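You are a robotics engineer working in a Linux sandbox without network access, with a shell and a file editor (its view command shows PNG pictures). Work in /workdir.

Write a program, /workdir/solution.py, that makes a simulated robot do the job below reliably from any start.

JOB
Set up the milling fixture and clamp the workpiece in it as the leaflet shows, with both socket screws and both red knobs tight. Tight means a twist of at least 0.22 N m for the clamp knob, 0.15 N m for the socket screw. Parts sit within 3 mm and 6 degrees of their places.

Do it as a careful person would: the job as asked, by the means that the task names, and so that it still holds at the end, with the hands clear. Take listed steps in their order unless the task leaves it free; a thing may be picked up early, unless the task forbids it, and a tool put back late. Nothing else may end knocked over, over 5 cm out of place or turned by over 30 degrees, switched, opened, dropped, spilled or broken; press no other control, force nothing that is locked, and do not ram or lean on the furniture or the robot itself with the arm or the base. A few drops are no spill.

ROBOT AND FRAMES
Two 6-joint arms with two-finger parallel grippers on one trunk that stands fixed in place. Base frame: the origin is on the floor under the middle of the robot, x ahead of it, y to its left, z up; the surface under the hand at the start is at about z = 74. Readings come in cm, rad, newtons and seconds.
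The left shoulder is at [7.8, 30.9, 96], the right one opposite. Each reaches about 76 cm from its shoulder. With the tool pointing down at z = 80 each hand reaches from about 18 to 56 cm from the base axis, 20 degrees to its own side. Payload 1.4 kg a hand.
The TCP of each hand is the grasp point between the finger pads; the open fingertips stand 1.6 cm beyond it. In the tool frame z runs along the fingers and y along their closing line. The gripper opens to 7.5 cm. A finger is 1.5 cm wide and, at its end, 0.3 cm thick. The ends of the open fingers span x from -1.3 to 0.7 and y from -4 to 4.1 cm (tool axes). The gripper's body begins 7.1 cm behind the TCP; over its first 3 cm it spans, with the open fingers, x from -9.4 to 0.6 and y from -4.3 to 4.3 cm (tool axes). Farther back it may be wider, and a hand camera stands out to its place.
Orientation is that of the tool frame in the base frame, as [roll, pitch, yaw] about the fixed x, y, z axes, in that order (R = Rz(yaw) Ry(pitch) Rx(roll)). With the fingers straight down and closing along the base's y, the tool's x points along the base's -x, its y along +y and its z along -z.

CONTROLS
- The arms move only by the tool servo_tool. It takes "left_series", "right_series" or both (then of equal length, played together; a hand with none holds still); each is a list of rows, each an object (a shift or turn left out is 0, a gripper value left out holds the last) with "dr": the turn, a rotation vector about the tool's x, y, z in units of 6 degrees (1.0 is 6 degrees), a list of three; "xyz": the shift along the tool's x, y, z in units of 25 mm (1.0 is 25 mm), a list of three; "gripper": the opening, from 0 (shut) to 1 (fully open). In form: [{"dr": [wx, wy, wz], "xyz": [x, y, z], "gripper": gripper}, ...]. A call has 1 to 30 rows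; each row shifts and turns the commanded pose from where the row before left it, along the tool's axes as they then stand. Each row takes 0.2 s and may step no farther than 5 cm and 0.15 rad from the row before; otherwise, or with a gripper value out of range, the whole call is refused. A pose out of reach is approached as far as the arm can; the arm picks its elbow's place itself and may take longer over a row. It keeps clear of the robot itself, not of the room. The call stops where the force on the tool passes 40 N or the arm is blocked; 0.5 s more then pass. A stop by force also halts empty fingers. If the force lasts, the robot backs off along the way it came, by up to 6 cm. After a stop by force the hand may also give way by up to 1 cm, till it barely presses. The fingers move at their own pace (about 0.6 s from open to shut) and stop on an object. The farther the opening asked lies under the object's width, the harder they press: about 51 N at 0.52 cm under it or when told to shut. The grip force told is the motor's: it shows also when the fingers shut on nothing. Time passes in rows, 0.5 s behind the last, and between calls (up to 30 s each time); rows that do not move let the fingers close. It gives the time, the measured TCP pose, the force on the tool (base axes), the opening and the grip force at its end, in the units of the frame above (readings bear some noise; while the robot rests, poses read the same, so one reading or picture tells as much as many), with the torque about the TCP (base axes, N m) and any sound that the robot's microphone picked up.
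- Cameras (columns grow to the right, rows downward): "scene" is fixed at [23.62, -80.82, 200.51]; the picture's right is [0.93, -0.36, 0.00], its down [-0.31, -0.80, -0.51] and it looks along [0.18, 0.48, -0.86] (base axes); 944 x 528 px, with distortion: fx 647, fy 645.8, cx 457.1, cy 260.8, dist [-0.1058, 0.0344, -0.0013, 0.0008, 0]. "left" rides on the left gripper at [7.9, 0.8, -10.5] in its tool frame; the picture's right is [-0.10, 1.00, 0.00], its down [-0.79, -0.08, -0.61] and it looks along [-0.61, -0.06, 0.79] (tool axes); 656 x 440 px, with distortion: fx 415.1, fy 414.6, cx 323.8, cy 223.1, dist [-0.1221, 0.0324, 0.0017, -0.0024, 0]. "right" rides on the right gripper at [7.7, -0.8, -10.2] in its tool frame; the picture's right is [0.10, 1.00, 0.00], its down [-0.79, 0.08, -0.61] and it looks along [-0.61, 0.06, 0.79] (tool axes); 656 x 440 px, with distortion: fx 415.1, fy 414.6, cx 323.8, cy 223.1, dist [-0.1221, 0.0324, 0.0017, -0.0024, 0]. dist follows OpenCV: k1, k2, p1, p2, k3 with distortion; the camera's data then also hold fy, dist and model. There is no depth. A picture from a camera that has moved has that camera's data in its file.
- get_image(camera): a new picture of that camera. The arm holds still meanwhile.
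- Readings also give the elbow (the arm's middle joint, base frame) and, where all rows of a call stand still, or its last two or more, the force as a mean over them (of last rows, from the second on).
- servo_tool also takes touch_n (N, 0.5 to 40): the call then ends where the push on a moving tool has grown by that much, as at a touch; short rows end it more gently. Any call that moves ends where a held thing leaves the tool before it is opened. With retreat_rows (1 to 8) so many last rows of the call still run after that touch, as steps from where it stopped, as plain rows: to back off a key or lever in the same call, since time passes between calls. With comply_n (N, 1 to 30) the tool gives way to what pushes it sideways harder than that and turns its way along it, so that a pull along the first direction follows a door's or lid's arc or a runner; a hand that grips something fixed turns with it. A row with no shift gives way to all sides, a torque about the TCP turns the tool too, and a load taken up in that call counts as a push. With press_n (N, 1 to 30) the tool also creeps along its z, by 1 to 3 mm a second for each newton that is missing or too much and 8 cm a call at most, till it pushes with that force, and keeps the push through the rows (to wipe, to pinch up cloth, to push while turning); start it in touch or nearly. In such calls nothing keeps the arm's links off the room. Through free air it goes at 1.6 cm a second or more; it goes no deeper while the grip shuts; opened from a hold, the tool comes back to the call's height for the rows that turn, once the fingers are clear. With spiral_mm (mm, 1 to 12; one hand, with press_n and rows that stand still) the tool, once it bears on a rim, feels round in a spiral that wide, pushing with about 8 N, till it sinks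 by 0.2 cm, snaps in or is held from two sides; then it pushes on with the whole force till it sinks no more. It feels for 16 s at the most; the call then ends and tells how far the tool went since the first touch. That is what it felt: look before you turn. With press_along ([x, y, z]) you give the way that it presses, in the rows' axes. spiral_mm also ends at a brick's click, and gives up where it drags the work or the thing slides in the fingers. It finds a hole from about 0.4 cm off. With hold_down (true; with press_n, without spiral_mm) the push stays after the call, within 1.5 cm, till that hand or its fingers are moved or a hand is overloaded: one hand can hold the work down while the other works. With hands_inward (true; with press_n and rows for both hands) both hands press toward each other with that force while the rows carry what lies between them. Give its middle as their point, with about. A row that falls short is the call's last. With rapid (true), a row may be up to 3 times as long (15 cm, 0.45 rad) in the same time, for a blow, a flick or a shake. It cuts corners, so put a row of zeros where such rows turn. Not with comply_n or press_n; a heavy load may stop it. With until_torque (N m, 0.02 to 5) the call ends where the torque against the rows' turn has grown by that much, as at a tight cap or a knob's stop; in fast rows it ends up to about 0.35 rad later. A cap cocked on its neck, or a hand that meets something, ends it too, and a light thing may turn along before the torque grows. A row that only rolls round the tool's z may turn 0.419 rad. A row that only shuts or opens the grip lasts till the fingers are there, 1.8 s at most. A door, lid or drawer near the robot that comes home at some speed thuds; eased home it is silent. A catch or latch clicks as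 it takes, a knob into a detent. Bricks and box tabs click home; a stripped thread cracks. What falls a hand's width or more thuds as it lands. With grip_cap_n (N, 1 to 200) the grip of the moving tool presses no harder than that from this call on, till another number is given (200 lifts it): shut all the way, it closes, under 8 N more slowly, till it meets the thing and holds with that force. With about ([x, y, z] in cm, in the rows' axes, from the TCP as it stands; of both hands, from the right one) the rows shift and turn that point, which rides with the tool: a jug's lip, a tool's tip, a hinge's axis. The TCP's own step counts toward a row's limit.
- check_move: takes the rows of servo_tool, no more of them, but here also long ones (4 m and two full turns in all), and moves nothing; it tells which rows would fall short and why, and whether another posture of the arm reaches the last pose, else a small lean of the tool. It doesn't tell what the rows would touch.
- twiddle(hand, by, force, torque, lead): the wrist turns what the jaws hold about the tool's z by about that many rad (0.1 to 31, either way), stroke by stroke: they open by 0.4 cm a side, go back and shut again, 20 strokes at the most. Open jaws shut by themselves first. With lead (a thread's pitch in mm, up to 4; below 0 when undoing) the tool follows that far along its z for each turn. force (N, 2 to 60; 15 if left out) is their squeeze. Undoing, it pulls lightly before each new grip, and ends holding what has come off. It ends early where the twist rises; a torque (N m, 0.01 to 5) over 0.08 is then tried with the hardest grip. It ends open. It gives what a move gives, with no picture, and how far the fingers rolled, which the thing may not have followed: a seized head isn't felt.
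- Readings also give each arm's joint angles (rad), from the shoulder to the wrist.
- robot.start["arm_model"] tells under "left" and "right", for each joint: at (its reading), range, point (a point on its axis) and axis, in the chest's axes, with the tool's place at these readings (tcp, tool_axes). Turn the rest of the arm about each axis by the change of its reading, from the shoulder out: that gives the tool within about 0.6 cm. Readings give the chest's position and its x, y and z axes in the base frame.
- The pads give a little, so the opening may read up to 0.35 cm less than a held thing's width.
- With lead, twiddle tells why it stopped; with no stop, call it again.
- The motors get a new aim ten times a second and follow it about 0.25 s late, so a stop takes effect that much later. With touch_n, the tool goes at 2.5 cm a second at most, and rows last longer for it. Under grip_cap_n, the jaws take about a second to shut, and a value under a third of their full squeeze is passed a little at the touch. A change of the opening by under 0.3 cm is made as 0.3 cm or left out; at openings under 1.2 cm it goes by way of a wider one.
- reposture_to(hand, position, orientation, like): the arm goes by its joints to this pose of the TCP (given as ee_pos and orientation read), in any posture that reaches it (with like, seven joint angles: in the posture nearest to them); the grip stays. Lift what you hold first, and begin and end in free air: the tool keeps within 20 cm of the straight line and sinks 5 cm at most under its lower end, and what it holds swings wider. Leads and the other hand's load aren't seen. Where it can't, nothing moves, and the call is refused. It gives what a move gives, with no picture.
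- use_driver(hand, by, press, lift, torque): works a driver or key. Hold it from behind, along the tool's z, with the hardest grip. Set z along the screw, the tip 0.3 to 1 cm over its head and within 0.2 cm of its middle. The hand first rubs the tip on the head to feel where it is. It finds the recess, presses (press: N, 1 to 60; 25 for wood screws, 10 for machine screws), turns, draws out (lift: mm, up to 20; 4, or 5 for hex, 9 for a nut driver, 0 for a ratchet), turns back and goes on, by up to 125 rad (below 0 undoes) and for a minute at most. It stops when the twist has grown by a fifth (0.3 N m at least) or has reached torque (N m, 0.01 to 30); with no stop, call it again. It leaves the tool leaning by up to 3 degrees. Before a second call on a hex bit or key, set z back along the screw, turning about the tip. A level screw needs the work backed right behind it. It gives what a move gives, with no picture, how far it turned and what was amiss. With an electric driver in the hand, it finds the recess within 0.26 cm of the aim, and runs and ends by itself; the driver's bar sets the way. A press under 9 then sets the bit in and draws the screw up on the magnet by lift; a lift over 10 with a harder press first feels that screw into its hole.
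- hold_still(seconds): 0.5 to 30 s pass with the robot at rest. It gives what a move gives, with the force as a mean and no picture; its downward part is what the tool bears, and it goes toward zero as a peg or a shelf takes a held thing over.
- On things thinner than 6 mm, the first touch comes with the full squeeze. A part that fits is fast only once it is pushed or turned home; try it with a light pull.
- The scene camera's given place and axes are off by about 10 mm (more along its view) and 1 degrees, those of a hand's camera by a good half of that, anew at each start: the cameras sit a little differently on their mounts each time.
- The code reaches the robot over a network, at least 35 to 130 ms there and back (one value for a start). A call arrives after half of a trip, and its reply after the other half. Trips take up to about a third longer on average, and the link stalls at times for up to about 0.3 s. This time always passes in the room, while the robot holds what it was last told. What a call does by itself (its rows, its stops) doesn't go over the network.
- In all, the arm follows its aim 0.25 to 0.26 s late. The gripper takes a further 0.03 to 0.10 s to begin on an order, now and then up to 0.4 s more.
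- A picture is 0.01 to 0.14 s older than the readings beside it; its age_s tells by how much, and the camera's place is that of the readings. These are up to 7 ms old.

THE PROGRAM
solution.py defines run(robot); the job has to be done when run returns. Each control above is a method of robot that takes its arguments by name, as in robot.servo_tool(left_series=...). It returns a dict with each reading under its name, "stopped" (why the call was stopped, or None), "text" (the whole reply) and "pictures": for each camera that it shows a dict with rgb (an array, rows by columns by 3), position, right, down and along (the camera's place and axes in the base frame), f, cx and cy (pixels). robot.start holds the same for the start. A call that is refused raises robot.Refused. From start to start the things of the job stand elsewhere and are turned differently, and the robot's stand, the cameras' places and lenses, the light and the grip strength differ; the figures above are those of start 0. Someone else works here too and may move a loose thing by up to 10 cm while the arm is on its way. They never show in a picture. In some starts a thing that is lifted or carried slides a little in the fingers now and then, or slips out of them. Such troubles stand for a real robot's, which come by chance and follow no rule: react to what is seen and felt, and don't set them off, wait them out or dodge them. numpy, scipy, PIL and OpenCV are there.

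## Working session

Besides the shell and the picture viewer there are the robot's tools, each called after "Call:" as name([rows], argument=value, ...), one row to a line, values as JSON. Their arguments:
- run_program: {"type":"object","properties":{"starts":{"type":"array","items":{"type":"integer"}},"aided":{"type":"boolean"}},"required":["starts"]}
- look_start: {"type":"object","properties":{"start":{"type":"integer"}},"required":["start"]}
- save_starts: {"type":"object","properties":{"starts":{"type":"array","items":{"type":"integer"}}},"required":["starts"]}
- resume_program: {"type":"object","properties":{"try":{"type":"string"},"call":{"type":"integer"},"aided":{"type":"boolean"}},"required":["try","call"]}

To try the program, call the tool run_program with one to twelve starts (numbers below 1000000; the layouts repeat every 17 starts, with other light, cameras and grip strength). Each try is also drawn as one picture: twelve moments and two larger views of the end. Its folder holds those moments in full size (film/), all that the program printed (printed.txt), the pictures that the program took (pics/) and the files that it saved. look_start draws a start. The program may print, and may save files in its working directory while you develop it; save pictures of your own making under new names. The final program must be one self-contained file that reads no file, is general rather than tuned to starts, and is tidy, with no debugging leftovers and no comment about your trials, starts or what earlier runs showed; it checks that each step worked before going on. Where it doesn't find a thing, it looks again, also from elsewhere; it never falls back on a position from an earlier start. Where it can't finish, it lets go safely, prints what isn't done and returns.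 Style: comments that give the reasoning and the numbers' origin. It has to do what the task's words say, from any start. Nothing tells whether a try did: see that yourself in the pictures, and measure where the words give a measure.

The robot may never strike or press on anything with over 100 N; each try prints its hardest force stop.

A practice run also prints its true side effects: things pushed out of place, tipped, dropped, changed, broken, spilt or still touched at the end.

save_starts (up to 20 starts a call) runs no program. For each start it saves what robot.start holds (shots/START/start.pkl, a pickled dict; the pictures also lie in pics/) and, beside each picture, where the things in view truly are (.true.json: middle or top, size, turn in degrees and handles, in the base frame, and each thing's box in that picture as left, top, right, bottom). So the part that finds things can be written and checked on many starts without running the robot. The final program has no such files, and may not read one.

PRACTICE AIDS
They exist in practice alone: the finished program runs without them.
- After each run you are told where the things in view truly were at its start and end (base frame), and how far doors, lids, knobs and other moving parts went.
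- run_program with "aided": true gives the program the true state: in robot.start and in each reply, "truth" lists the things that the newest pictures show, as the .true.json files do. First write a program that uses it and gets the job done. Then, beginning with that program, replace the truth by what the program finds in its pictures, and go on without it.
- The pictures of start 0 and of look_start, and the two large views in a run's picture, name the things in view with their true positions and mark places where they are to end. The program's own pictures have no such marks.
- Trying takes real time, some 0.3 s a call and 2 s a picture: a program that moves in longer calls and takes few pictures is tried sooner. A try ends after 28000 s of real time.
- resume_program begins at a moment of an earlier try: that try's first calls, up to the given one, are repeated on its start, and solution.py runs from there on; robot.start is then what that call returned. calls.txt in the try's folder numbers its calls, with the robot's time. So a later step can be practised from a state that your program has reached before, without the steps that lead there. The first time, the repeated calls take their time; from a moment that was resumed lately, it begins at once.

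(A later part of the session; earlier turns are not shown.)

```bash
cd /workdir && cat dev/src/70_plan.py dev/src/72_grips.py dev/src/75_cell.py
```

```text
# --------------------------------------------------------------------------- keeping clear

def arm_balls(arm, q, hand):
    """Middles and radii of balls that fill the hand and the arm, for joint angles q (n x 6)."""
    joints = apply(arm.stand, arm.chain.joints(q))
    share = np.array([0, .25, .5, .75, 1])[:, None]
    forearm = joints[:, 1:2] * (1 - share) + joints[:, 2:3] * share
    return (np.concatenate([apply(arm.tool(q), hand[:, :3]), forearm], 1),
            np.r_[hand[:, 3], [5.] * len(share)])


def clearance(X, radii, things, floor=TABLE, enough=3.):
    """The least room (cm, up to `enough`) that each set of balls X (n x m x 3) has."""
    room = np.minimum((X[..., 2] - radii).min(1) - floor, enough)
    reach = radii + enough
    low, high = (X - reach[:, None]).min((0, 1)), (X + reach[:, None]).max((0, 1))
    under = X[..., 2] - reach
    for thing in things:
        points = apply(thing.T, thing.shape.points)
        a, b = points.min(0), points.max(0)
        if (a < high).all() and (b > low).all():
            i, j = np.nonzero((under < b[2]) & (abs(X[..., 0] - (a[0] + b[0]) / 2) < reach + (b[0] - a[0]) / 2)
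                              & (abs(X[..., 1] - (a[1] + b[1]) / 2) < reach + (b[1] - a[1]) / 2))
            np.minimum.at(room, i, thing.distance(X[i, j]) - radii[j])
    return room


def route(arm, start, goal, room_at, margin=1.5):
    """Joint angles from start to goal: up, across no higher than need be, and down; or None.

    `room_at(q)` gives the clearance. Near the two ends the way may be as tight as they are.
    """
    span = max(abs(goal - start).max() / .1, norm(arm.tool(goal)[:3, 3] - arm.tool(start)[:3, 3]) / 1.5)
    share = np.linspace(0, 1, int(span) + 2)
    level_way = start + share[:, None] * (goal - start)
    ends = room_at(level_way[[0, -1]]) - .1
    needed = np.minimum(margin, np.minimum(ends[0] + .4 * share * span, ends[1] + .4 * (1 - share) * span))
    rises = np.r_[np.arange(-9, 12, 1.5), 12:31:3]
    grid = arm.chain.raised(level_way[:, None], rises)
    free = room_at(grid.reshape(-1, 6)).reshape(grid.shape[:2]) >= needed[:, None]
    free &= (arm.slack(grid) > .03) | (rises >= 0)
    # The cheapest chain of free cells; within a column it may climb while the cells are free.
    cost, came = np.where(rises == 0, 0, np.inf), []
    for column in free:
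        stretch = np.where(column, np.cumsum(~column), np.nan)
        total = np.where(stretch[:, None] == stretch, cost + .3 * abs(rises[:, None] - rises), np.inf)
        cost = total.min(1) + .5 * rises
        came.append(total.argmin(1))
    chain = [list(rises).index(0)]
    if np.isinf(cost[chain[0]]):
        return None
    for before in came[::-1]:
        chain.insert(0, before[chain[0]])
    height = arm.tool(level_way)[:, 2, 3]
    z = height + np.maximum(rises[chain[:-1]], rises[chain[1:]])
    z = np.minimum(np.maximum.accumulate(z), np.maximum.accumulate(z[::-1])[::-1])     # no dips
    way = arm.chain.raised(level_way, z - height)
    up, down = (arm.chain.raised(level_way[k], np.linspace(0, z[k] - height[k], int((z[k] - height[k]) / 1.5) + 2))
                for k in (0, -1))
    if ((room_at(way) < needed - .3).any() or arm.slack(way).min() < min(arm.slack(level_way).min(), .02) - .005
            or any(room_at(leg).min() < min(end, margin) - .15 for leg, end in zip((up, down), ends))):
        return None
    return np.vstack([up[1:], thinned(way), down[::-1][1:]])


def thinned(path, tolerance=.006):
    """The path without the points that lie about on the way between their neighbours."""
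    if len(path) < 3:
        return path[1:]
    off = abs(path - np.linspace(path[0], path[-1], len(path))).max(1)
    worst = off.argmax()
    if off[worst] < tolerance:
        return path[-1:]
    return np.vstack([thinned(path[:worst + 1], tolerance), thinned(path[worst:], tolerance)])


# --------------------------------------------------------------------------- ways to hold a part

class Grips:
    """Ways to pinch a shape across one width: tool poses in the shape's frame, and their costs.

    The pads close along the y axis of `frame` and touch the shape within the ranges `x` and
    `z` there. The wider the touch is spread, the better the grip resists twisting.
    """

    def __init__(self, shape, width, x, z, frame=np.eye(4), grams=0, extra=0):
        self.shape, self.width = shape, width
        touch = corners(np.linspace(*x, int((x[1] - x[0]) / .2) + 1), [0], np.linspace(*z, 13))
        anchors = corners(np.linspace(*x, int((x[1] - x[0]) / 1.6) // 2 * 2 + 3)[1:-1], [0], [max(np.mean(z), z[1] - .8)])
        steepest = 180 if len(shape.rests) > 1 and shape.folds in (0, 6) else 66
        R = turn(1, rad(np.arange(-steepest, min(steepest + 1, 180), 6.))) @ DOWN
        if shape.folds == 1:
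            R = np.concatenate([R, turn(2, np.pi) @ R])
        # The anchor lies on the finger's last 1.3 cm.
        spots = corners((-.5, -.25, 0, .25, .5) if x[1] - x[0] < 1 else (-.4, 0, .4), [0], (1.45, 1.3, 1.1, .9, .6, .3))
        poses = (pose(anchors[:, None, None], R[:, None]) @ pose(-spots)).reshape(-1, 4, 4)
        on = apply(inv(poses), touch)
        inside = np.min([1.6 - on[..., 2], on[..., 2] + 1, FINGER_EDGE - on[..., 0], (on[..., 0] - on[..., 2] + 2.3) * .7], 0)
        weight = np.clip(inside / .3, 0, 1) + 1e-6
        middle = weight @ touch / weight.sum(1)[:, None]
        spread = np.sqrt((weight * norm(touch - middle[:, None]) ** 2).sum(1) / weight.sum(1))
        hanging = abs(middle[:, 0])
        cost = extra + (.5 + (.03 + grams / 1500) * hanging) / (spread + .05) + 1 - np.minimum(weight.sum(1) / 12, 1)
        good = (spread > .09) & (weight.sum(1) > 3)
        self.poses, self.costs = frame @ poses[good], cost[good]


ACROSS = turn(2, np.pi / 2)
ALL_GRIPS = [*(Grips(shape, 1.6, (0, 0), (1.2, 2.4)) for shape in (BUTTON, PIN, BALL)),
             Grips(POST, 1.6, (0, 0), (1.2, 4.2)), Grips(PIN, 1, (0, 0), (2.4, 3.4), extra=2),
             Grips(SCREW, 1.3, (0, 0), (2.2, 3)), Grips(WASHER, 2.2, (0, 0), (0, .8)),
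             Grips(KNOB, 3.2, (-.8, .8), (1.2, 2.2)), Grips(STRAP, 2.4, (-4.1, 3.1), (0, 1.2)),
             Grips(BLOCK, 2.4, (-3, 3), (0, 1.6)), Grips(BLOCK, 6, (-1.2, 1.2), (0, 1.6), pose(R=ACROSS)),
             Grips(WORKPIECE, 5.6, (-5.6, 5.6), (0, 1.8), grams=280),
             # What lies across the arm's way can be taken by its two ends.
             *(Grips(shape, shape.height, (-.2, .2), (-.25, .25), pose(shape.middle, shape.rests[1].T @ ACROSS), extra=1)
               for shape in (SCREW, BUTTON, PIN, POST, BALL))]
GRIPS = {shape: [grips for grips in ALL_GRIPS if grips.shape is shape] for shape in EXPECTED}


def twins(shape, T):
    """The poses that look like T. For a round thing that lies, the two with its y axis level."""
    if shape.folds or abs(T[2, 2]) > .9:
        count = shape.folds or 24
        return T @ pose(R=turn(2, np.arange(count) * 2 * np.pi / count))
    return T @ pose(R=turn(2, np.arctan2(T[2, 1], T[2, 0]) + np.array([0, np.pi])))


def cramp(arm, tools, balls, things):
    """The cost of too little room. The fingertips may come close to what lies flat under them."""
    X, radii = arm_balls(arm, arm.angles(tools), balls)
    tips = np.r_[balls[:, 2] > .9, np.zeros(len(radii) - len(balls), bool)]
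    body = clearance(X[:, ~tips], radii[~tips], things, TABLE, 1.)
    under = clearance(X[:, tips], radii[tips], things, TABLE, .4)
    beside = clearance(X[:, tips] + .3 * EZ, radii[tips], things, TABLE, .7)
    room = np.minimum(body + .15, beside + .3)
    return np.where((np.minimum(body, under) > .04) & (beside > .12), 1.5 * (1 / np.maximum(room, .1) - 1) + .05 / np.maximum(under, .04), np.inf)


def stances(arm, grips, T, gape, things, rises):
    """For each grip, the least cost of holding the part at T, and the twin of T that has it.

    The hand must have room there and `rises` over it, with the fingers up to `gape` wider
    than the part. The cost is infinite where it hasn't, and grows near limits and obstacles.
    Without `things` only the table counts, which is much quicker.
    """
    copies = twins(grips.shape, T)
    tools = copies[:, None] @ grips.poses
    balls = hand_balls(min(grips.width + gape, FULL_OPENING), grips.width)
    upward = tools[:1 if abs(T[2, 2]) > .9 else None, :, 2]
    low = (upward[..., :3] @ balls[:, :3].T - balls[:, 3]).min(-1) + upward[..., 3] - TABLE
    cost = np.full(tools.shape[:2], np.inf)
    twin, grip = np.nonzero((abs(tools[..., 2, 1]) < .21) & (low > .04))
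    slack = np.min([arm.slack(arm.angles(shifted(tools[twin, grip], rise * EZ))) for rise in rises], 0)
    cost[twin, grip] = np.where(slack > .04, .12 / np.maximum(slack, .04), np.inf)
    # From less than 28 degrees above, the camera tells distances poorly.
    cost += (np.maximum(.47 - tools[..., 2, :3] @ unit(arm.eye[:3, 3] - 1.3 * EZ), 0) / .2) ** 2
    if things is None:
        cost += .05 / np.clip(low, .04, .4)
        return cost.min(0), copies[cost.argmin(0)]
    # Clearance takes the longest to work out: each grip's twins are tried best first, till one has room.
    best, chosen, every = np.full(cost.shape[1], np.inf), np.zeros(cost.shape[1], int), np.arange(cost.shape[1])
    for twin in cost.argsort(0):
        grip = np.nonzero(cost[twin, every] < best - .5)[0]
        if len(grip):
            twin = twin[grip]
            total = cost[twin, grip] + np.max([cramp(arm, shifted(tools[twin, grip], rise * EZ), balls, things)
                                               for rise in rises], 0)
            better = total < best[grip]
            best[grip[better]], chosen[grip[better]] = total[better], twin[better]
    return best, copies[chosen]


class Seat(Thing):
    """A part's place. Coming down, the part meets its guide at the height `entry`; a threaded
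    one comes to rest at `start`, and is screwed down from there."""

    def __init__(self, shape, place, z, entry, start=None, yaw=0):
        super().__init__(shape, pose(level(place, z), turn(2, rad(yaw))))
        self.entry, self.start = entry, z if start is None else start
        self.part = None

    def at(self, z):
        return shifted(self.T, EZ * (z - self.T[2, 3]))


def leaflet_steps():
    """The places, in the leaflet's order.

    The collars stand 1.2 cm high and carry the workpiece (1.8 cm), on which the straps
    (1.2 cm) and then the washers (0.8 cm) lie.
    """
    pegs = lambda shape, holes: [Seat(shape, hole, -1.2, 0) for hole in holes]
    return [[Seat(BLOCK, TAPPED_HOLES.mean(0), 0, 0, yaw=90)],
            [Seat(SCREW, hole, -.6, 1.6, start=.9) for hole in TAPPED_HOLES],
            pegs(PIN, PIN_HOLES) + pegs(BUTTON, BUTTON_HOLES),
            pegs(BALL, BALL_HOLES) + pegs(POST, POST_HOLES),
            [Seat(WORKPIECE, (0, 0), 1.2, 2.7, yaw=90)],
            [Seat(STRAP, stud, 3, STUD_TOP, yaw=-90 * np.sign(stud[1])) for stud in STUDS],
            [Seat(WASHER, stud, 4.2, STUD_TOP) for stud in STUDS],
            [Seat(KNOB, stud, 5, STUD_TOP, start=STUD_TOP) for stud in STUDS]]


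# --------------------------------------------------------------------------- the two arms at the table

class Cell:
    """The arms and what is known of their surroundings; moves them and takes pictures."""

    def __init__(self, robot):
        self.robot = robot
        self.random = np.random.default_rng(0)
        self.arms = [Arm(robot, side) for side in ("right", "left")]
        self.calibration = Calibration(self.arms)
        self.lens = {arm.side: View(arm, robot.start["pictures"][arm.side]) for arm in self.arms}
        self.plate = Thing(PLATE, pose())
        self.studs = [Thing(STUD, pose(level(place))) for place in STUDS]
        self.things = [self.plate, *self.studs]
        self.surveyed = False
        self.working = None                 # the arm that is out over the table

    def other(self, arm):
        return self.arms[arm is self.arms[0]]

    def obstacles(self, arm, without=()):
        things = self.things if self.surveyed else [Thing(UNSEEN, arm.stand)]
        return [Thing(TRUNK, arm.stand)] + [thing for thing in things if thing not in without and thing is not arm.held]

    def body(self, arm):
        """An arm as an obstacle for the other one."""
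        middles = np.linspace(*apply(arm.stand, arm.chain.joints(arm.q))[1:3], 4)
        pieces = [block("black", *zip(p - 5, p + 5)) for p in middles]
        return [Thing(Shape("arm", pieces), pose()), Thing(HAND, arm.tool())]

    def room(self, arm, q, opening=None, without=()):
        """Clearance of the arm, with what it holds, at joint angles q (n x 6)."""
        balls = hand_balls(arm.opening if opening is None else opening)
        if arm.held:
            balls = np.vstack([balls, np.pad(apply(arm.grasp, arm.held.shape.skin), ((0, 0), (0, 1)))])
        return clearance(*arm_balls(arm, q, balls), self.obstacles(arm, without) + self.body(self.other(arm)))

    def travel(self, arm, goal, without=()):
        room_at = lambda q: self.room(arm, q, without=without)
        way = route(arm, arm.goal, goal, room_at)
        for _ in range(40 if way is None else 0):
            via = arm.chain.raised((arm.goal + goal) / 2 + self.random.normal(0, .35, 6), 8.)
            if arm.slack(via) > .1 and room_at(via[None])[0] > 2:
                legs = [route(arm, *ends, room_at) for ends in ((arm.goal, via), (via, goal))]
                if all(leg is not None for leg in legs):
                    way = np.vstack(legs)
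                    break
        if way is None:
            raise Trouble("no free way for the arm")
        fading = np.exp(-norm(goal - arm.goal))         # what was learnt holds only near where it was
        arm.trim, arm.shift = arm.trim * fading, arm.shift * fading
        if arm.follow(way):
            raise Trouble("the arm was stopped on its way")
        arm.resync()

    def park(self, arm):
        """Put the hand beside the robot, where it is in nobody's way."""
        heading = 1.15 * arm.out
        place = arm.chain.base + 27 * np.array([np.cos(heading), np.sin(heading), 0]) + 4 * EZ
        self.travel(arm, arm.chain.angles(pose(place, attitude(heading, 0))))

    def go(self, arm, goal, without=()):
        """Travel, after the other arm has made room."""
        if self.working is not arm:
            if self.working:
                self.park(self.working)
            self.working = arm
        self.travel(arm, goal, without)

    def approach(self, arm, T):
        """Travel to just over a pose, since quick moves overshoot by a centimetre, and come down slowly."""
        self.go(arm, arm.chain.raised(arm.angles(T), 1.8))
        arm.slide(T)

    def viewpoints(self, arm, targets, distances, tilts, count=1500):
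        """Random safe joint angles from which the camera faces one of the targets."""
        between = lambda low, high: self.random.uniform(low, high, count)
        target = targets[self.random.integers(len(targets), size=count)]
        outward = target - apply(arm.stand, [arm.chain.base])
        R = attitude(np.arctan2(outward[:, 1], outward[:, 0]) + between(-.9, .9), between(*tilts), between(-1.3, 1.3))
        # The fingers cover the picture's lower half, so the target is put into the upper one.
        sight = unit(np.c_[between(-.25, .25), between(-.35, -.05), np.ones(count)]) * between(*distances)[:, None]
        sight = apply(arm.eye, sight)
        q = arm.angles(pose(target - (R @ sight[..., None])[..., 0], R))
        q = q[(arm.slack(q) > .1) & (q[:, 2] > .35)]
        things = self.obstacles(arm)
        return q[clearance(*arm_balls(arm, q, hand_balls(arm.opening)), things, TABLE + 5) > 2] if len(q) else q

    def sees(self, arm, q, X):
        """Which points the camera would have in its picture, beside the fingers (n x m)."""
        lens = self.lens[arm.side]
        lens.opening = arm.opening
        return sample(lens.free(25), lens.pixels(apply(inv(arm.tool(q) @ arm.eye), X)), cv2.INTER_NEAREST) > 0

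    def tour(self, arm, stops):
        """Take a picture at each of the joint angles, always going to the nearest next."""
        stops, views = list(stops), []
        while stops:
            self.go(arm, stops.pop(int(np.argmin([abs(q - arm.goal).max() for q in stops]))))
            views.append(arm.look())
        return views

    def overview(self, arm, spots, times, distances):
        """Pictures that show each of the spots several times, as far as the arm can see them."""
        spots = spots[norm(spots - apply(arm.stand, [arm.chain.base])) < 84]
        if not len(spots):
            return []
        q = self.viewpoints(arm, spots, distances, (-.6, .3), 4000)
        sight = (arm.tool(q) @ arm.eye)[:, None, :3, 3] - spots
        shown = self.sees(arm, q, spots) & (norm(sight) < distances[1] + 10) & (unit(sight)[..., 2] > .6)
        wanted, stops = np.full(len(spots), times), []
        while len(q) and (shown @ wanted).max() > min(5, len(spots) / 10):
            best = (shown @ wanted).argmax()
            stops.append(q[best])
            wanted = np.maximum(wanted - shown[best], 0)
            shown[abs(q - q[best]).max(1) < .25] = False
        return self.tour(arm, stops)

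    def close_look(self, place, radius, elevation=1.4):
        """A picture of a place from nearby, from as nearly `elevation` rad over the horizon as can be."""
        X = place + np.vstack([radius * circle(8), [[0, 0, 0]]])
        options = []
        for arm in self.arms:
            q = self.viewpoints(arm, place[None], (14, 22), (-.8, .7), 3000)
            q = q[self.sees(arm, q, X).all(1)] if len(q) else q
            if len(q):
                sight = (arm.tool(q) @ arm.eye)[:, :3, 3] - place
                cost = (3 * abs(np.arcsin(unit(sight)[:, 2]) - elevation) + .1 * norm(sight) + .3 * abs(q - arm.goal).max(1)
                        - .1 * self.sees(arm, q, level(HOLES[norm(level(HOLES) - place) < 12])).sum(1) + 2 * (arm is not self.working))
                for k in cost.argsort()[:12]:
                    hidden = np.any([thing.hides(place + sight[k], X) & (thing.distance(X) > .3) for thing in self.things], 0)
                    options.append((cost[k] + 3 * hidden.mean(), arm, q[k]))
        if not options:
            raise Trouble("a place can't be looked at")
        _, arm, q = min(options, key=lambda option: option[0])
        self.go(arm, q)
        return arm.look()

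    def learn_from(self, view):
        """Add a picture to the calibration, if the plate is found in it by its holes."""
        camera = match_holes(view)
        if camera is not None:
            camera, information, good, share = fit_camera(view, camera, PLATE_EDGES, (6, 6, 5, 4, 3, 3, 2, 2, 2), 1.8)
            if good > 90 and share > .55:
                self.calibration.add(view, camera, information)
                return True
        return False

    def calibrate(self, arm, wanted=12):
        """Look at the plate from postures as different as can be."""
        edges = PLATE_EDGES[::4, :3]
        for _ in range(3):
            known = [arm.true(links) for links, _, _ in self.calibration.sights[arm.side]]
            missing = max(wanted - len(known), 8 - sum(q[1:4].sum() < 3.1 for q in known))
            if missing <= 0:
                return
            q = self.viewpoints(arm, level(HOLES[2:6]), (20, 38), (-.2, .8), 5000)
            q = q[self.sees(arm, q, edges).mean(1) > .7]
            stops = []
            for _ in range(missing):
                stops.append(q[norm(q[:, None] - np.array(known + stops + [arm.goal])).min(1).argmax()])
            for view in self.tour(arm, stops):
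                self.learn_from(view)
            self.calibration.solve()
        if len(self.calibration.sights[arm.side]) < wanted // 2:
            raise Trouble("the plate can't be seen well enough")

    def get_bearings(self):
        """Take the overview and calibrate both arms; gives the overview's pictures."""
        for arm in sorted(self.arms, key=lambda arm: -arm.out * arm.tool()[1, 3]):
            arm.grip(FULL_OPENING)
            self.park(arm)
        views = []
        for arm in self.arms:
            half = apply(arm.stand, corners(np.arange(22, 82, 3), arm.out * np.arange(-6, 72, 3), [74]))
            own = self.overview(arm, half, 2, (28, 46))
            self.calibration.tips[arm.side] = fingertip_pixels(own)
            if not sum(self.learn_from(view) for view in own) + len(views):
                raise Trouble("the plate isn't found")
            self.calibration.solve()
            self.calibrate(arm)
            arm.table = table_colour(own)
            views += own
        return views

    def search(self, middle, radius):
        """Look round a place for the things that are missing."""
        steps = np.arange(-radius, radius + 1, 2.5)
        spots = level(middle[:2], TABLE) + corners(steps, steps, [0])
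        spots = spots[(norm(spots[:, :2] - middle[:2]) < radius + 1) & (abs(spots[:, :2] - TABLE_MIDDLE) < TABLE_HALF).all(1)]
        away = [norm(spots - apply(arm.stand, [arm.chain.base])) - 10 * (arm is self.working) for arm in self.arms]
        views = []
        for arm, own in sorted(zip(self.arms, (away[0] <= away[1], away[0] > away[1])), key=lambda x: x[0] is not self.working):
            if own.any():
                arm.grip(FULL_OPENING)
                views += self.overview(arm, spots[own], 3, (20, 34))
        low, high = spots.min(0)[:2] - 2, spots.max(0)[:2] + 2
        self.things += survey(views, self.things, (low + high) / 2, (high - low) / 2)
        KEEP('search', (self, views, (low + high) / 2, (high - low) / 2))
```

```bash
cd /workdir && cat dev/src/78_moves.py dev/src/80_hands.py dev/src/85_turn.py dev/src/90_job.py dev/rec.py dev/e10.py
```

```text
# --------------------------------------------------------------------------- planning a part's way to its seat

TAKE_GAPE, LEAVE_GAPE = 1.4, .7     # how much wider than the part the fingers are, coming and going
HOVER = 3.5                         # the hand looks at a part from this far over its grip
RELAY_COST = 6.


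class Stop:
    """A pose in which a part may be taken or left, with the cost of each arm's grips there."""

    def __init__(self, cell, shape, T, thing=None, seat=None):
        self.cell, self.shape, self.T, self.thing, self.seat = cell, shape, T, thing, seat
        self.rate(bool(thing or seat))

    def rate(self, exactly, without=()):
        gape, rises = (LEAVE_GAPE, (0, (self.seat.entry - self.T[2, 3] + 1) / 2, self.seat.entry - self.T[2, 3] + 1)) \
            if self.seat else (TAKE_GAPE, (0, HOVER))
        rated = [stances(arm, grips, self.T, gape, self.cell.obstacles(arm, (self.thing, *without)) if exactly else None, rises)
                 for arm in self.cell.arms for grips in GRIPS[self.shape]]
        self.costs, self.twins = map(np.concatenate, zip(*rated))
        self.exact = exactly


class Move:
    """One arm takes a thing with one grip, and brings it to a stop."""

    def __init__(self, cell, source, index, target, cost):
        self.thing, self.seat, self.cost = source.thing, target.seat, cost
        self.start, self.end = source.twins[index], target.twins[index]
        for self.arm, grips in itertools.product(cell.arms, GRIPS[source.shape]):
            if index < len(grips.poses):
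                self.width, self.grip = grips.width, grips.poses[index]
                return
            index -= len(grips.poses)


def free_spots(cell, shape, without):
    """Roomy places on the table: one handy for each arm, and two for both."""
    spots = corners(np.arange(-16, 18.), np.arange(-50, 51.), [TABLE + .5])
    room = np.min([thing.distance(spots) for thing in cell.obstacles(cell.arms[0], without)], 0) - shape.radius
    awkward = [abs(norm((spots - apply(arm.stand, [arm.chain.base]))[:, :2]) - 39) for arm in cell.arms]
    chosen = []
    for bother in (*awkward, np.maximum(*awkward), np.maximum(*awkward)):
        rating = np.where(room > 1, np.minimum(room, 5) - .25 * np.maximum(bother, 3), -np.inf)
        chosen.append(level(spots[rating.argmax(), :2], TABLE))
        room[norm(spots - chosen[-1]) < 5] = 0
    return chosen


def plan(cell, seat, loose):
    """The first move of the cheapest way to get one of the loose things to a seat, or None.

    Where no single grip suits both ends, the part is put down in between, up to three times:
    for the other arm, or to be turned. Those stops are rated roughly until a plan uses them.
    """
    shape = seat.shape
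    own = np.concatenate([grips.costs for _ in cell.arms for grips in GRIPS[shape]])
    goal = Stop(cell, shape, seat.at(seat.start), seat=seat)
    sources, relays = [Stop(cell, shape, thing.T, thing) for thing in loose], []
    if min((source.costs + own + goal.costs).min() for source in sources) > RELAY_COST + 7:
        relays = [Stop(cell, shape, shape.resting(R, spot)) for spot in free_spots(cell, shape, ())
                  for R in shape.attitudes(15)]
    stops = [goal] + relays
    # A part on a narrow foot is easily knocked over.
    toll = np.array([0] + [RELAY_COST + 3 * (stop.T[2, 2] > .9 and shape.pieces[0].half[0] < .6) + 5 * (shape is SCREW and stop.T[2, 2] > .9)
                           for stop in relays])
    while True:
        costs = np.array([stop.costs for stop in stops])
        onward, after = np.r_[0, np.full(len(relays), np.inf)], np.zeros(len(stops), int)
        for _ in range(4):
            leave = costs + (toll + onward)[:, None]        # the cost from leaving it there with each grip
            where, rest = leave.argmin(0), leave.min(0) + own
            grip = (costs + rest).argmin(1)
            onward[1:], after[1:] = (costs + rest).min(1)[1:], where[grip][1:]
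        source = min(sources, key=lambda source: (source.costs + rest).min())
        index = (source.costs + rest).argmin()
        if np.isinf(cost := source.costs[index] + rest[index]):
            return None
        chain = [where[index]]
        while chain[-1] and len(chain) < 5:
            chain.append(after[chain[-1]])
        rough = [stops[k] for k in chain if not stops[k].exact]
        if not rough:
            move = Move(cell, source, index, stops[chain[0]], cost)
            move.relays = len(chain) - 1
            return move
        for stop in rough:
            stop.rate(True, [source.thing])


# --------------------------------------------------------------------------- taking and placing parts

def nearest_twin(shape, T, like):
    """Of the poses that look like T, the one that is turned least from `like`."""
    if shape.folds and not (shape is KNOB and T[2, 3] > 4):
        copies = twins(shape, T)
        return copies[(copies[:, :3, :3] * like[:3, :3]).sum((1, 2)).argmax()]
    axis = np.cross(like[:3, 2], T[:3, 2])
    return pose(T[:3, 3], rot(unit(axis) * np.arctan2(norm(axis), like[:3, 2] @ T[:3, 2])) @ like[:3, :3])


def levelled(thing):
    """The thing's pose, turned about its middle into the nearest way in which it can rest."""
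    R = thing.T[:3, :3]
    if thing.shape.folds:
        up = max((rest[2] for rest in thing.shape.rests), key=lambda up: up @ R[2])
    else:
        height = min((rest[2, 2] for rest in thing.shape.rests), key=lambda z: abs(z - R[2, 2]))
        up = np.r_[unit(R[2, :2]) * np.sqrt(max(1 - height ** 2, 0)), height]
    axis = np.cross(R @ up, EZ)
    return about(thing.middle, rot(unit(axis) * np.arcsin(min(norm(axis), 1)))) @ thing.T


class Hands(Cell):
    """Takes loose parts and puts them down or into their seats."""

    def __init__(self, robot):
        super().__init__(robot)
        self.marks = list(self.studs)       # the things whose places are exact

    def others(self, thing):
        return [other for other in self.things if other is not thing]

    def register(self, view, near):
        return register(view, self.marks, [other for other in self.others(self.plate) if other not in self.marks], near)

    def reach_down(self, arm, T):
        """From over a grip's pose, bring the open fingers down round the part."""
        tips = apply(T, [[0, 0, 1.3]])[0]
        now = lambda: apply(arm.tool(), [[0, 0, 1.3]])[0]
        over = shifted(T, EZ * (now()[2] - tips[2] - .4))
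        for _ in range(3):
            if norm(gap(over, arm.tool())[:2]) > .25:
                arm.slide(over)
        arm.slide(shifted(T, .8 * EZ))
        arm.poise(T, tips, .6, .11, .05)
        for _ in range(3):
            if now()[2] > tips[2] + .12:
                arm.lower(now(), tips[2] - .05)

    def take(self, move):
        """Pick the move's thing up; False where it lies otherwise than the plan assumed."""
        arm, thing, shape = move.arm, move.thing, move.thing.shape
        arm.grip(move.width + TAKE_GAPE)
        self.approach(arm, shifted(move.start @ move.grip, HOVER * EZ))
        view = arm.look()
        others = self.others(thing)
        if self.plate.distance(thing.middle[None])[0] < 5:
            self.register(view, thing.middle)
        fits = recognise(view, thing, 2, support(thing.middle, others), others)
        quality, seen = fits[0]
        LOG('take', shape.name, arm.side, f'cost {move.cost:.1f} r{move.relays} lean {np.degrees(np.arccos(-arm.tool()[2,2])):.0f}', 'q', np.array([f[0] for f in fits[:3]]), 'off', seen.middle - thing.middle, view=view, things=[seen])
        if quality < (.33 if shape.colour == "steel" else .45):
            self.things.remove(thing)
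            self.search(thing.middle, 11)
            return False
        thing.T = levelled(seen)
        start = nearest_twin(shape, thing.T, move.start)
        off = gap(start, move.start)
        if norm(off[:3]) > 1 or norm(off[3:]) > .2:
            return False
        T = start @ move.grip
        self.reach_down(arm, T)
        miss = gap(inv(T) @ arm.tool(), np.eye(4))
        arm.grip(0)
        LOG('  grip miss', miss[:3], 'opening', arm.opening)
        if not move.width - .5 < arm.opening < move.width + .45:
            arm.grip(move.width + TAKE_GAPE)
            self.rise(arm, HOVER)
            return False
        arm.held, arm.width = thing, move.width
        arm.grasp = inv(nudged(np.eye(4), miss * [1, 0, 1, 0, 1, 0])) @ inv(move.grip)
        self.rise(arm, HOVER)
        return True

    def rise(self, arm, height):
        arm.goal = arm.q
        path = arm.line(shifted(arm.tool(), height * EZ), .6)
        if arm.slack(path).min() < .02:
            path = arm.chain.raised(arm.goal, np.linspace(0, height, 5)[1:])
        arm.follow(path)
        arm.resync()

    def inspect(self, arm, seat=None):
        """Look at the part in the hand and, over a seat, at the plate."""
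        view, thing = arm.look(), arm.held
        thing.T = view.tool @ arm.grasp
        share, grasp = fit_in_hand(view, thing.shape, arm.grasp, in_front(view, thing, self.things))
        change = gap(grasp, arm.grasp) * [1, 1, 1, 57, 57, 57]
        if share > .4:
            arm.grasp = grasp
        thing.T = view.tool @ arm.grasp
        fit = self.register(view, seat.at(seat.entry)[:3, 3]) if seat else (0, 0)
        thing.T = view.tool @ arm.grasp
        LOG(f'  hand {share:.2f}', change[[0, 2, 4]], f'reg {fit[0]} {fit[1]:.2f}', arm.shift, 'at', thing.T[:3, 3] - seat.at(seat.entry)[:3, 3] if seat else '', view=view, things=[thing] + (self.marks if seat else []))
        return view

    def let_go(self, arm, height):
        """Open as wide as there is room for, so that the rising fingers don't brush the part."""
        thing, arm.held = arm.held, None
        arm.step(np.zeros(6))
        tool, things = shifted(arm.tool(), .3 * EZ)[None], self.obstacles(arm, [thing])
        gapes = [gape for gape in (2.2, 1.4) if cramp(arm, tool, hand_balls(min(arm.width + gape, FULL_OPENING)), things)[0] < 2]
        arm.grip(arm.width + max(gapes, default=LEAVE_GAPE))
        self.rise(arm, height)

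    def lay_down(self, move):
        arm, thing = move.arm, move.thing
        self.approach(arm, shifted(move.end @ inv(arm.grasp), 1.3 * EZ))
        self.inspect(arm)
        end = nearest_twin(thing.shape, move.end, thing.T)
        arm.poise(end @ inv(arm.grasp), end[:3, 3], .8, .3, .1)
        arm.lower(arm.part()[:3, 3], end[2, 3] - .4)
        thing.T = arm.part()
        LOG('  laid', gap(thing.T, end))
        thing.T = shifted(levelled(thing), EZ * (end[2, 3] - thing.T[2, 3]))
        self.let_go(arm, HOVER)

    def line_up(self, arm, seat):
        """Poise the held part over its seat; it is looked at again if it had far to go."""
        for _ in range(3):
            self.inspect(arm, seat)
            before = arm.part()
            entry = nearest_twin(seat.shape, seat.at(seat.entry - .1), before)
            arm.poise(entry @ inv(arm.grasp), entry[:3, 3], .8, yaw=.012 if seat.shape.folds in (1, 2) else .05)
            LOG('  poise', *DEV['poise'])
            moved = gap(arm.part(), before)
            if norm(moved[:2]) < .8 and norm(moved[3:]) < .07:
                return

    def insert(self, move):
        """Bring the held part down into its seat, or to the start of its thread."""
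        arm, thing, seat = move.arm, move.thing, move.seat
        height = lambda: arm.part()[2, 3]
        self.approach(arm, shifted(move.end, EZ * (seat.entry + 1.4 - move.end[2, 3])) @ inv(arm.grasp))
        for attempt in range(5):
            self.line_up(arm, seat)
            arm.lower(arm.part()[:3, 3], max(seat.entry - .7, seat.start - .35))
            for size in (.03, .045, 0):
                LOG('  probe', arm.part()[:3, 3] - seat.at(seat.entry)[:3, 3], arm.force)
                inside = seat.entry == seat.start or height() < seat.entry - .35
                if inside or not size:
                    break
                arm.wiggle(size)
            if inside:
                break
            self.rise(arm, 1.3)
        else:
            raise Trouble(f"the {thing.shape.name} won't go in")
        if height() > seat.start + .15:
            arm.slide(shifted(arm.tool(), EZ * (seat.start - .35 - height())), learn=False)
            for size in (.04, .07, .1, 0) if seat.shape is not SCREW else (0,):
                LOG('  down', arm.part()[:3, 3] - seat.at(seat.start)[:3, 3], arm.force)
                if height() < seat.start + .25 or not size:
                    break
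                arm.wiggle(size)
        thing.T = nearest_twin(thing.shape, seat.at(seat.start), arm.part())


# --------------------------------------------------------------------------- screwing down

PITCH = .125                                # M8
TIGHT = {SCREW: .15, KNOB: .22}             # N m, as the task asks
FINGERTIP_HEIGHT = {SCREW: 2.4, KNOB: 1.}   # on the screw's head but clear of the block; all down the knob's rim
WIDEST = {SCREW: 1.3, KNOB: 3.6}
HEADINGS = rad(np.arange(180, -180, -6))    # clockwise, seen from above


def turning_grip(shape, lean):
    """A tool pose on the part's axis whose lowest finger corner is at the height that suits it."""
    across = np.clip(lean * .7, -.3, .3)
    corner = np.array([.7 if lean >= 0 else -.7, 0, 1.6])
    R = attitude(0, lean)
    T = pose(-R @ [across, 0, 1.2], R)
    return shifted(T, EZ * (FINGERTIP_HEIGHT[shape] - apply(T, [corner])[0, 2]))


def swept(T, tool, angles):
    """A tool pose turned about the upright axis through T."""
    return np.array([about(T[:3, 3], R) for R in turn(2, angles)]) @ tool


def runs(good):
    """The stretches of headings (rad, clockwise) over which `good` holds; it is circular."""
    first = good.argmin()
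    order = np.arange(first, first + len(good))
    return [HEADINGS[0] + (HEADINGS[1] - HEADINGS[0]) * np.array(list(run))
            for ok, run in itertools.groupby(order, lambda k: good[k % len(good)]) if ok]


class Turner(Hands):
    def sweeps(self, arm, thing, tool, drop=0.):
        """The stretches over which the hand can swing round a part, there and `drop` cm lower."""
        balls = hand_balls(WIDEST[thing.shape] + 1, WIDEST[thing.shape] - .4 * (thing.shape is KNOB))
        tools = swept(thing.T, tool, HEADINGS)
        good = np.min([arm.slack(arm.angles(shifted(tools, z * EZ))) for z in (1, -drop)], 0) > .08
        if good.any():
            things = self.obstacles(arm, [thing])
            good[good] = cramp(arm, shifted(tools[good], -drop * EZ), balls, things) < 2.5
        return runs(good)

    def best_sweep(self, thing, drop):
        """The arm, its tool pose and the headings of the longest stroke round a part."""
        options = [(len(run) * (1 - .2 * abs(lean - .15)) + 3 * (arm is self.working), arm, tool, run)
                   for arm in self.arms for lean in rad(np.arange(-24, 43, 6))
                   for tool in [pose(thing.T[:3, 3]) @ turning_grip(thing.shape, lean)] for run in self.sweeps(arm, thing, tool, drop)]
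        if not options:
            raise Trouble(f"there is no room to turn the {thing.shape.name}")
        return max(options, key=lambda option: option[0])[1:]

    def stroke(self, arm, axis, angle, press, **options):
        """Swing the hand clockwise round an upright axis, its aim `press` cm too low."""
        tool, arm.goal = arm.tool(), arm.q
        angles = np.linspace(0, -angle, int(abs(angle) / .09) + 2)
        return arm.follow(arm.angles(shifted(swept(axis, tool, angles), -press * EZ)), **options)

    def twist(self, arm, axis):
        return arm.torque[2] + np.cross(arm.tool()[:3, 3] - axis[:3, 3], arm.force)[2] / 100

    def x_pull(self, arm):
        z = arm.tool()[2, 3]
        T = arm.tool()
        arm.slide(shifted(T, .6 * EZ), learn=False)
        up = arm.tool()[2, 3] - z
        F = arm.force[2]
        arm.slide(shifted(T, -.3 * EZ), learn=False)
        return up, F, arm.tool()[2, 3] - z

    def x_look(self, arm, thing, tag):
        view = arm.look()
        self.register(view, thing.middle)
        LOG(tag, view=view, things=[thing])

    def x_turn(self, thing, seat, cycles, first=True):
        shape = thing.shape
        axis = seat.T
        arm, tool, run = self.best_sweep(Thing(shape, seat.at(thing.T[2, 3])), thing.T[2, 3] - seat.T[2, 3])
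        LOG('  run', arm.side, np.degrees(run[[0, -1]]), 'lean', np.degrees(np.arccos(-tool[2, 2])))
        T = swept(axis, tool, run[:1])[0]
        if first:
            T = shifted(T, level(thing.head[:2] - axis[:2, 3])) if hasattr(thing, 'head') else T
        arm.grip(WIDEST[shape] + 1.4)
        self.approach(arm, shifted(T, 2 * EZ))
        self.x_look(arm, thing, '  over')
        hits = 0
        for count in range(cycles):
            self.reach_down(arm, T)
            miss = gap(inv(T) @ arm.tool(), np.eye(4))[:3]
            arm.grip(0)
            before, t0, o0 = arm.tool(), self.twist(arm, axis), arm.opening
            stopped = self.stroke(arm, axis, run[0] - run[-1], .4, until_torque=TIGHT[shape] * (1.5 + hits))
            moved = gap(arm.tool(), before)
            LOG('  stroke', miss, f'o {o0:.2f} {arm.opening:.2f} by {np.degrees(moved[5]):.0f} dz {moved[2]:.2f} T {t0:.2f} {self.twist(arm, axis):.2f}', arm.force)
            if count < 3 and not stopped:
                LOG('  pull', np.array(self.x_pull(arm)))
            hits += stopped
            arm.step(np.zeros(6))
            arm.grip(WIDEST[shape] + 1.4)
            self.rise(arm, 1.5)
            self.x_look(arm, thing, '  up')
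            truth = TRUTH(thing)
            if truth is not None:
                thing.T = seat.at(truth[0][2] - shape.middle[2])
            if hits > 3:
                break
            T = swept(axis, pose(thing.T[:3, 3]) @ turning_grip(shape, np.arccos(-tool[2, 2]) * np.sign(tool[0, 2] + 1e-9)), run[:1])[0]
            T = shifted(T, EZ * max(0, 1.8 + T[2, 3] * 0 - (thing.T[2, 3] + FINGERTIP_HEIGHT[shape])))
            now = arm.tool()
            back = wrap(np.arctan2(*T[1::-1, 1]) - np.arctan2(*now[1::-1, 1]) - 2.5) + 2.5
            arm.goal = arm.q
            arm.follow(arm.angles(swept(axis, shifted(T, 1.5 * EZ), np.linspace(-back, 0, int(abs(back) / .13) + 2))))
        self.rise(arm, 3)

    def x_screw(self, move):
        arm, thing, seat = move.arm, move.thing, move.seat
        self.let_go(arm, 3)
        view = self.close_look(seat.at(2)[:3, 3], 3)
        self.register(view, thing.middle)
        block = self.seats[0].part
        share = refine(view, block, np.diag([.2, .2, .005, .001, .001, .08]), [thing])
        LOG('  block', share, gap(block.T, self.seats[0].T) * [1, 1, 1, 57, 57, 57], view=view, things=[block])
        hole = min(apply(block.T, [[-1.8, 0, 0], [1.8, 0, 0]]), key=lambda p: norm(p - seat.T[:3, 3]))
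        thing.T = pose(hole - .05 * EZ)
        share = refine(view, thing, np.diag([.1, .1, .05, .05, .05, .001]), [block])
        thing.head = apply(thing.T, [[0, 0, 2.6]])[0]
        LOG('  screw', share, 'head', thing.head - seat.at(2.6)[:3, 3], view=view, things=[thing])
        seat.part = thing

    def x_knob(self, move):
        arm, thing, seat = move.arm, move.thing, move.seat
        axis = seat.T
        own = [run - 2 * np.pi * np.round(run.mean() / 2 / np.pi) for run in self.sweeps(arm, thing, arm.tool())]
        LOG('  runs', [np.degrees(run[[0, -1]]) for run in own])
        run = max(own, key=len)
        self.x_look(arm, thing, '  on')
        for k in range(3):
            before = arm.tool()
            self.stroke(arm, axis, -run[-1] / 3, .4)
            moved = gap(arm.tool(), before)
            LOG('  stroke', f'o {arm.opening:.2f} by {np.degrees(moved[5]):.0f} dz {moved[2]:.2f} T {self.twist(arm, axis):.2f}', arm.force)
            self.x_look(arm, thing, '  on')
            LOG('  pull', np.array(self.x_pull(arm)))
        arm.width = 3.6
        self.let_go(arm, 2)
        self.x_look(arm, thing, '  let go')
        seat.part = thing


# --------------------------------------------------------------------------- the job

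class Job(Turner):
    def __init__(self, robot):
        super().__init__(robot)
        self.seats = [seat for step in leaflet_steps() for seat in step]

    def loose(self, shape):
        return [thing for thing in self.things if thing.shape is shape and all(seat.part is not thing for seat in self.seats)]

    def look_around(self):
        views = self.get_bearings()
        KEEP('views', (self, views))
        self.things.append(find_leaflet(views))
        self.things += survey(views, self.things, TABLE_MIDDLE, TABLE_HALF)
        self.surveyed = True

    def fill(self, seat):
        shape = seat.shape
        for attempt in range(12):
            if not self.loose(shape):
                self.search(TABLE_MIDDLE, 70)
            if not self.loose(shape):
                raise Trouble(f"no {shape.name} is found")
            move = plan(self, seat, self.loose(shape))
            if move is None:
                raise Trouble(f"the {shape.name} is out of reach")
            arm = move.arm
            try:
                if not self.take(move):
                    continue
                if not move.seat:
                    self.lay_down(move)
                    continue
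                if shape is SCREW:
                    block = self.seats[0].part
                    true = seat.T
                    seat.T = pose(level(min(apply(block.T, [[-1.8, 0, 0], [1.8, 0, 0]]), key=lambda p: norm(p - seat.T[:3, 3]))[:2], -.6))
                if shape is KNOB:
                    tool = seat.at(seat.start) @ inv(arm.grasp)
                    run = max(self.sweeps(arm, Thing(shape, seat.at(seat.start)), tool), key=len)
                    move.end = swept(seat.T, seat.at(seat.start), run[:1])[0]
                self.insert(move)
                if shape is SCREW:
                    seat.T = true
                    self.x_screw(move)
                elif shape is KNOB:
                    self.x_knob(move)
                else:
                    self.let_go(arm, seat.entry - seat.start + 2)
                    self.check(arm, move.thing, seat)
                seat.part = move.thing
                if shape in (PIN, BUTTON, POST, WORKPIECE):
                    self.marks.append(move.thing)
                return
            except Dropped as trouble:
                LOG(trouble)
                place = (arm.tool() @ arm.grasp)[:3, 3]
                self.things.remove(arm.held)
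                arm.held = None
                self.rise(arm, 3)
                self.search(place, 11)
        raise Trouble(f"the {shape.name} couldn't be fitted")

    def check(self, arm, thing, seat):
        view = self.close_look(thing.middle, 3.3) if thing.shape is BLOCK else arm.look()
        self.register(view, thing.middle)
        seen = Thing(thing.shape, thing.T)
        share = refine(view, seen, np.diag([.2, .2, .1 if seat.entry != seat.start else .01, .005, .005, .05 * bool(thing.shape.folds)]), self.others(thing))
        LOG('  check', share, gap(seen.T, thing.T) * [1, 1, 1, 57, 57, 57], view=view, things=[seen])
        if thing.shape in (BLOCK, STRAP):
            thing.T = seen.T


import pickle, time, os, sys, traceback, io
np.set_printoptions(precision=2, suppress=True, linewidth=200)
class Rec:
    """dev only: logs replies"""
    def __init__(self, robot, first=0):
        self.r=robot; self.Refused=robot.Refused; self.start=robot.start; self.log=[]; self.last=robot.start; self.first=first; self.pics=0; DEV['robot']=self
    def __getattr__(self, name):
        if name.startswith('__') or name in ('r','log'): raise AttributeError(name)
        def call(**k):
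            try: x=getattr(self.r,name)(**k)
            except self.Refused as e:
                self.log.append((name,k,'REFUSED '+str(e))); LOG('REFUSED',name,e); raise
            y={a:b for a,b in x.items() if a!='pictures'}
            y['pictures']={c:{a:b for a,b in p.items() if a!='rgb'} for c,p in (x.get('pictures') or {}).items()}
            self.log.append((name,k,y))
            if 't' in x: self.last=x
            self.reply=x
            if x.get('stopped'): LOG('    STOPPED',x['stopped'])
            return x
        return call
    @property
    def n(self): return self.first+sum(not isinstance(x[2],str) for x in self.log)
    def dump(self):
        pickle.dump((dict(self.start),self.log),open('log.pkl','wb')); open('dev.txt','w').write('\n'.join(DEV['lines'])+'\n')
DEV={'lines':[],'robot':None,'pic':0}
def _names():
    out={}
    for k,v in globals().items():
        if isinstance(v,Shape) or (isinstance(v,type) and v.__module__==Shape.__module__): out[id(v)]=k
    return out
def dumps(x):
    names=_names(); f=io.BytesIO()
    class P(pickle.Pickler):
        def persistent_id(self,o):
            if isinstance(o,Rec): return 'ROBOT'
            if isinstance(o,View): o.__dict__.pop('image',None); o.__dict__.pop('open',None)
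            return names.get(id(o))
    P(f).dump(x); return f.getvalue()
def loads(b,robot=None):
    class U(pickle.Unpickler):
        def persistent_load(self,k): return robot if k=='ROBOT' else globals()[k]
    return U(io.BytesIO(b)).load()
def checkpoint(x,tag=''):
    n=DEV['robot'].n; open(f'ck_{n}.pkl','wb').write(dumps(x)); LOG(f'== ck {n} {tag}')
def LOG(*a,view=None,things=()):
    r=DEV['robot']
    if r is None: return
    line=f"{r.n:4d} {r.last.get('t',0):6.0f} "+' '.join(f'{x:.2f}' if isinstance(x,float) else str(x) for x in a)
    if view is not None:
        DEV['pic']+=1; tr=TRUTH(things[0]) if things else None
        if tr is not None: line+=f" ERR{(things[0].middle-tr[0]).round(2)} y{tr[1]:.0f} t{tr[2]:.0f}"; view.truth=tr
        line+=f" #{DEV['pic']}"
        im=cv2.resize(view.rgb,None,fx=2,fy=2,interpolation=cv2.INTER_CUBIC); im=(255*(im/255.)**.7).astype(np.uint8)
        for t in things:
            for u,v in shown_edges(view,t)[1]*2+.5: im[max(int(v),0):int(v)+2,max(int(u),0):int(u)+2]=(255,0,255)
        u,v=(view.project([things[0].middle])[0]*2).astype(int) if things else view.size
        u,v=np.clip(u,260,im.shape[1]-260),np.clip(v,220,im.shape[0]-220)
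        im=np.ascontiguousarray(im[v-220:v+220,u-260:u+260]); cv2.putText(im,f"#{DEV['pic']}",(5,20),0,.7,(255,255,0),2)
        cv2.imwrite(f"o_{DEV['pic']}.jpg",im[:,:,::-1])
        open(f"v_{DEV['pic']}.pkl",'wb').write(dumps((view,things)))
    DEV['lines'].append(line)
def guarded(robot,f):
    try: f()
    except Exception as e: LOG(traceback.format_exc()[-900:]); print(repr(e))
    finally: robot.dump()
def KEEP(name,x):
    if DEV['robot'] is not None: open(f"{name}_{DEV['robot'].n}.pkl",'wb').write(dumps(x))
def resumed(robot,run,n):
    robot=Rec(robot,n); c=loads(open(f'/workdir/runs/{run}/ck_{n}.pkl','rb').read(),robot); DEV['cell']=c; return robot,c
ORIGIN={0:(47,-5),1:(47,5),2:(42,-15),3:(52,-10),4:(42,-10),5:(42,-5),6:(52,-5),7:(47,-10),8:(47,-15),9:(52,0),10:(47,-5),11:(47,5),12:(52,-10),14:(52,-10),13:(42,-5),15:(42,0),16:(47,0)}
def TRUTH(thing):
    """true middle (plate frame), yaw, tilt of the nearest thing of that kind"""
    r=DEV['robot']; t=r.reply.get('truth') if r and hasattr(r,'log') and r.log else None
    if not t: return None
    t=t['things'] if isinstance(t,dict) else t
    c=DEV.get('cell'); o=-c.arms[0].stand[:3,:3].T@c.arms[0].stand[:3,3]
    o=min((np.r_[x-.2,y,76] for x,y in ORIGIN.values()),key=lambda p:norm(p-o))
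    own=[(np.array(x['centre'])-o,x['yaw'],x['tilt']) for x in t if x['name'].split()[-1]==thing.shape.name.split()[-1] and ('block' not in x['name'] or x['name']==thing.shape.name)]
    return min(own,key=lambda x:norm(x[0]-thing.middle)) if own else None
def run(robot):
    screws=round(sum(robot.start['left_ee_pos']),1) in (169.6,128.7)
    robot=Rec(robot)
    def job():
        c=DEV['cell']=Job(robot); c.look_around()
        for seat in c.seats[:2] if screws else c.seats[3:7]+c.seats[8:-1]:
            checkpoint(c,seat.shape.name)
            c.fill(seat)
            if seat.shape in TIGHT:
                checkpoint(c,'turn'); c.x_turn(seat.part,seat,40)
        checkpoint(c,'end')
    guarded(robot,job)
```

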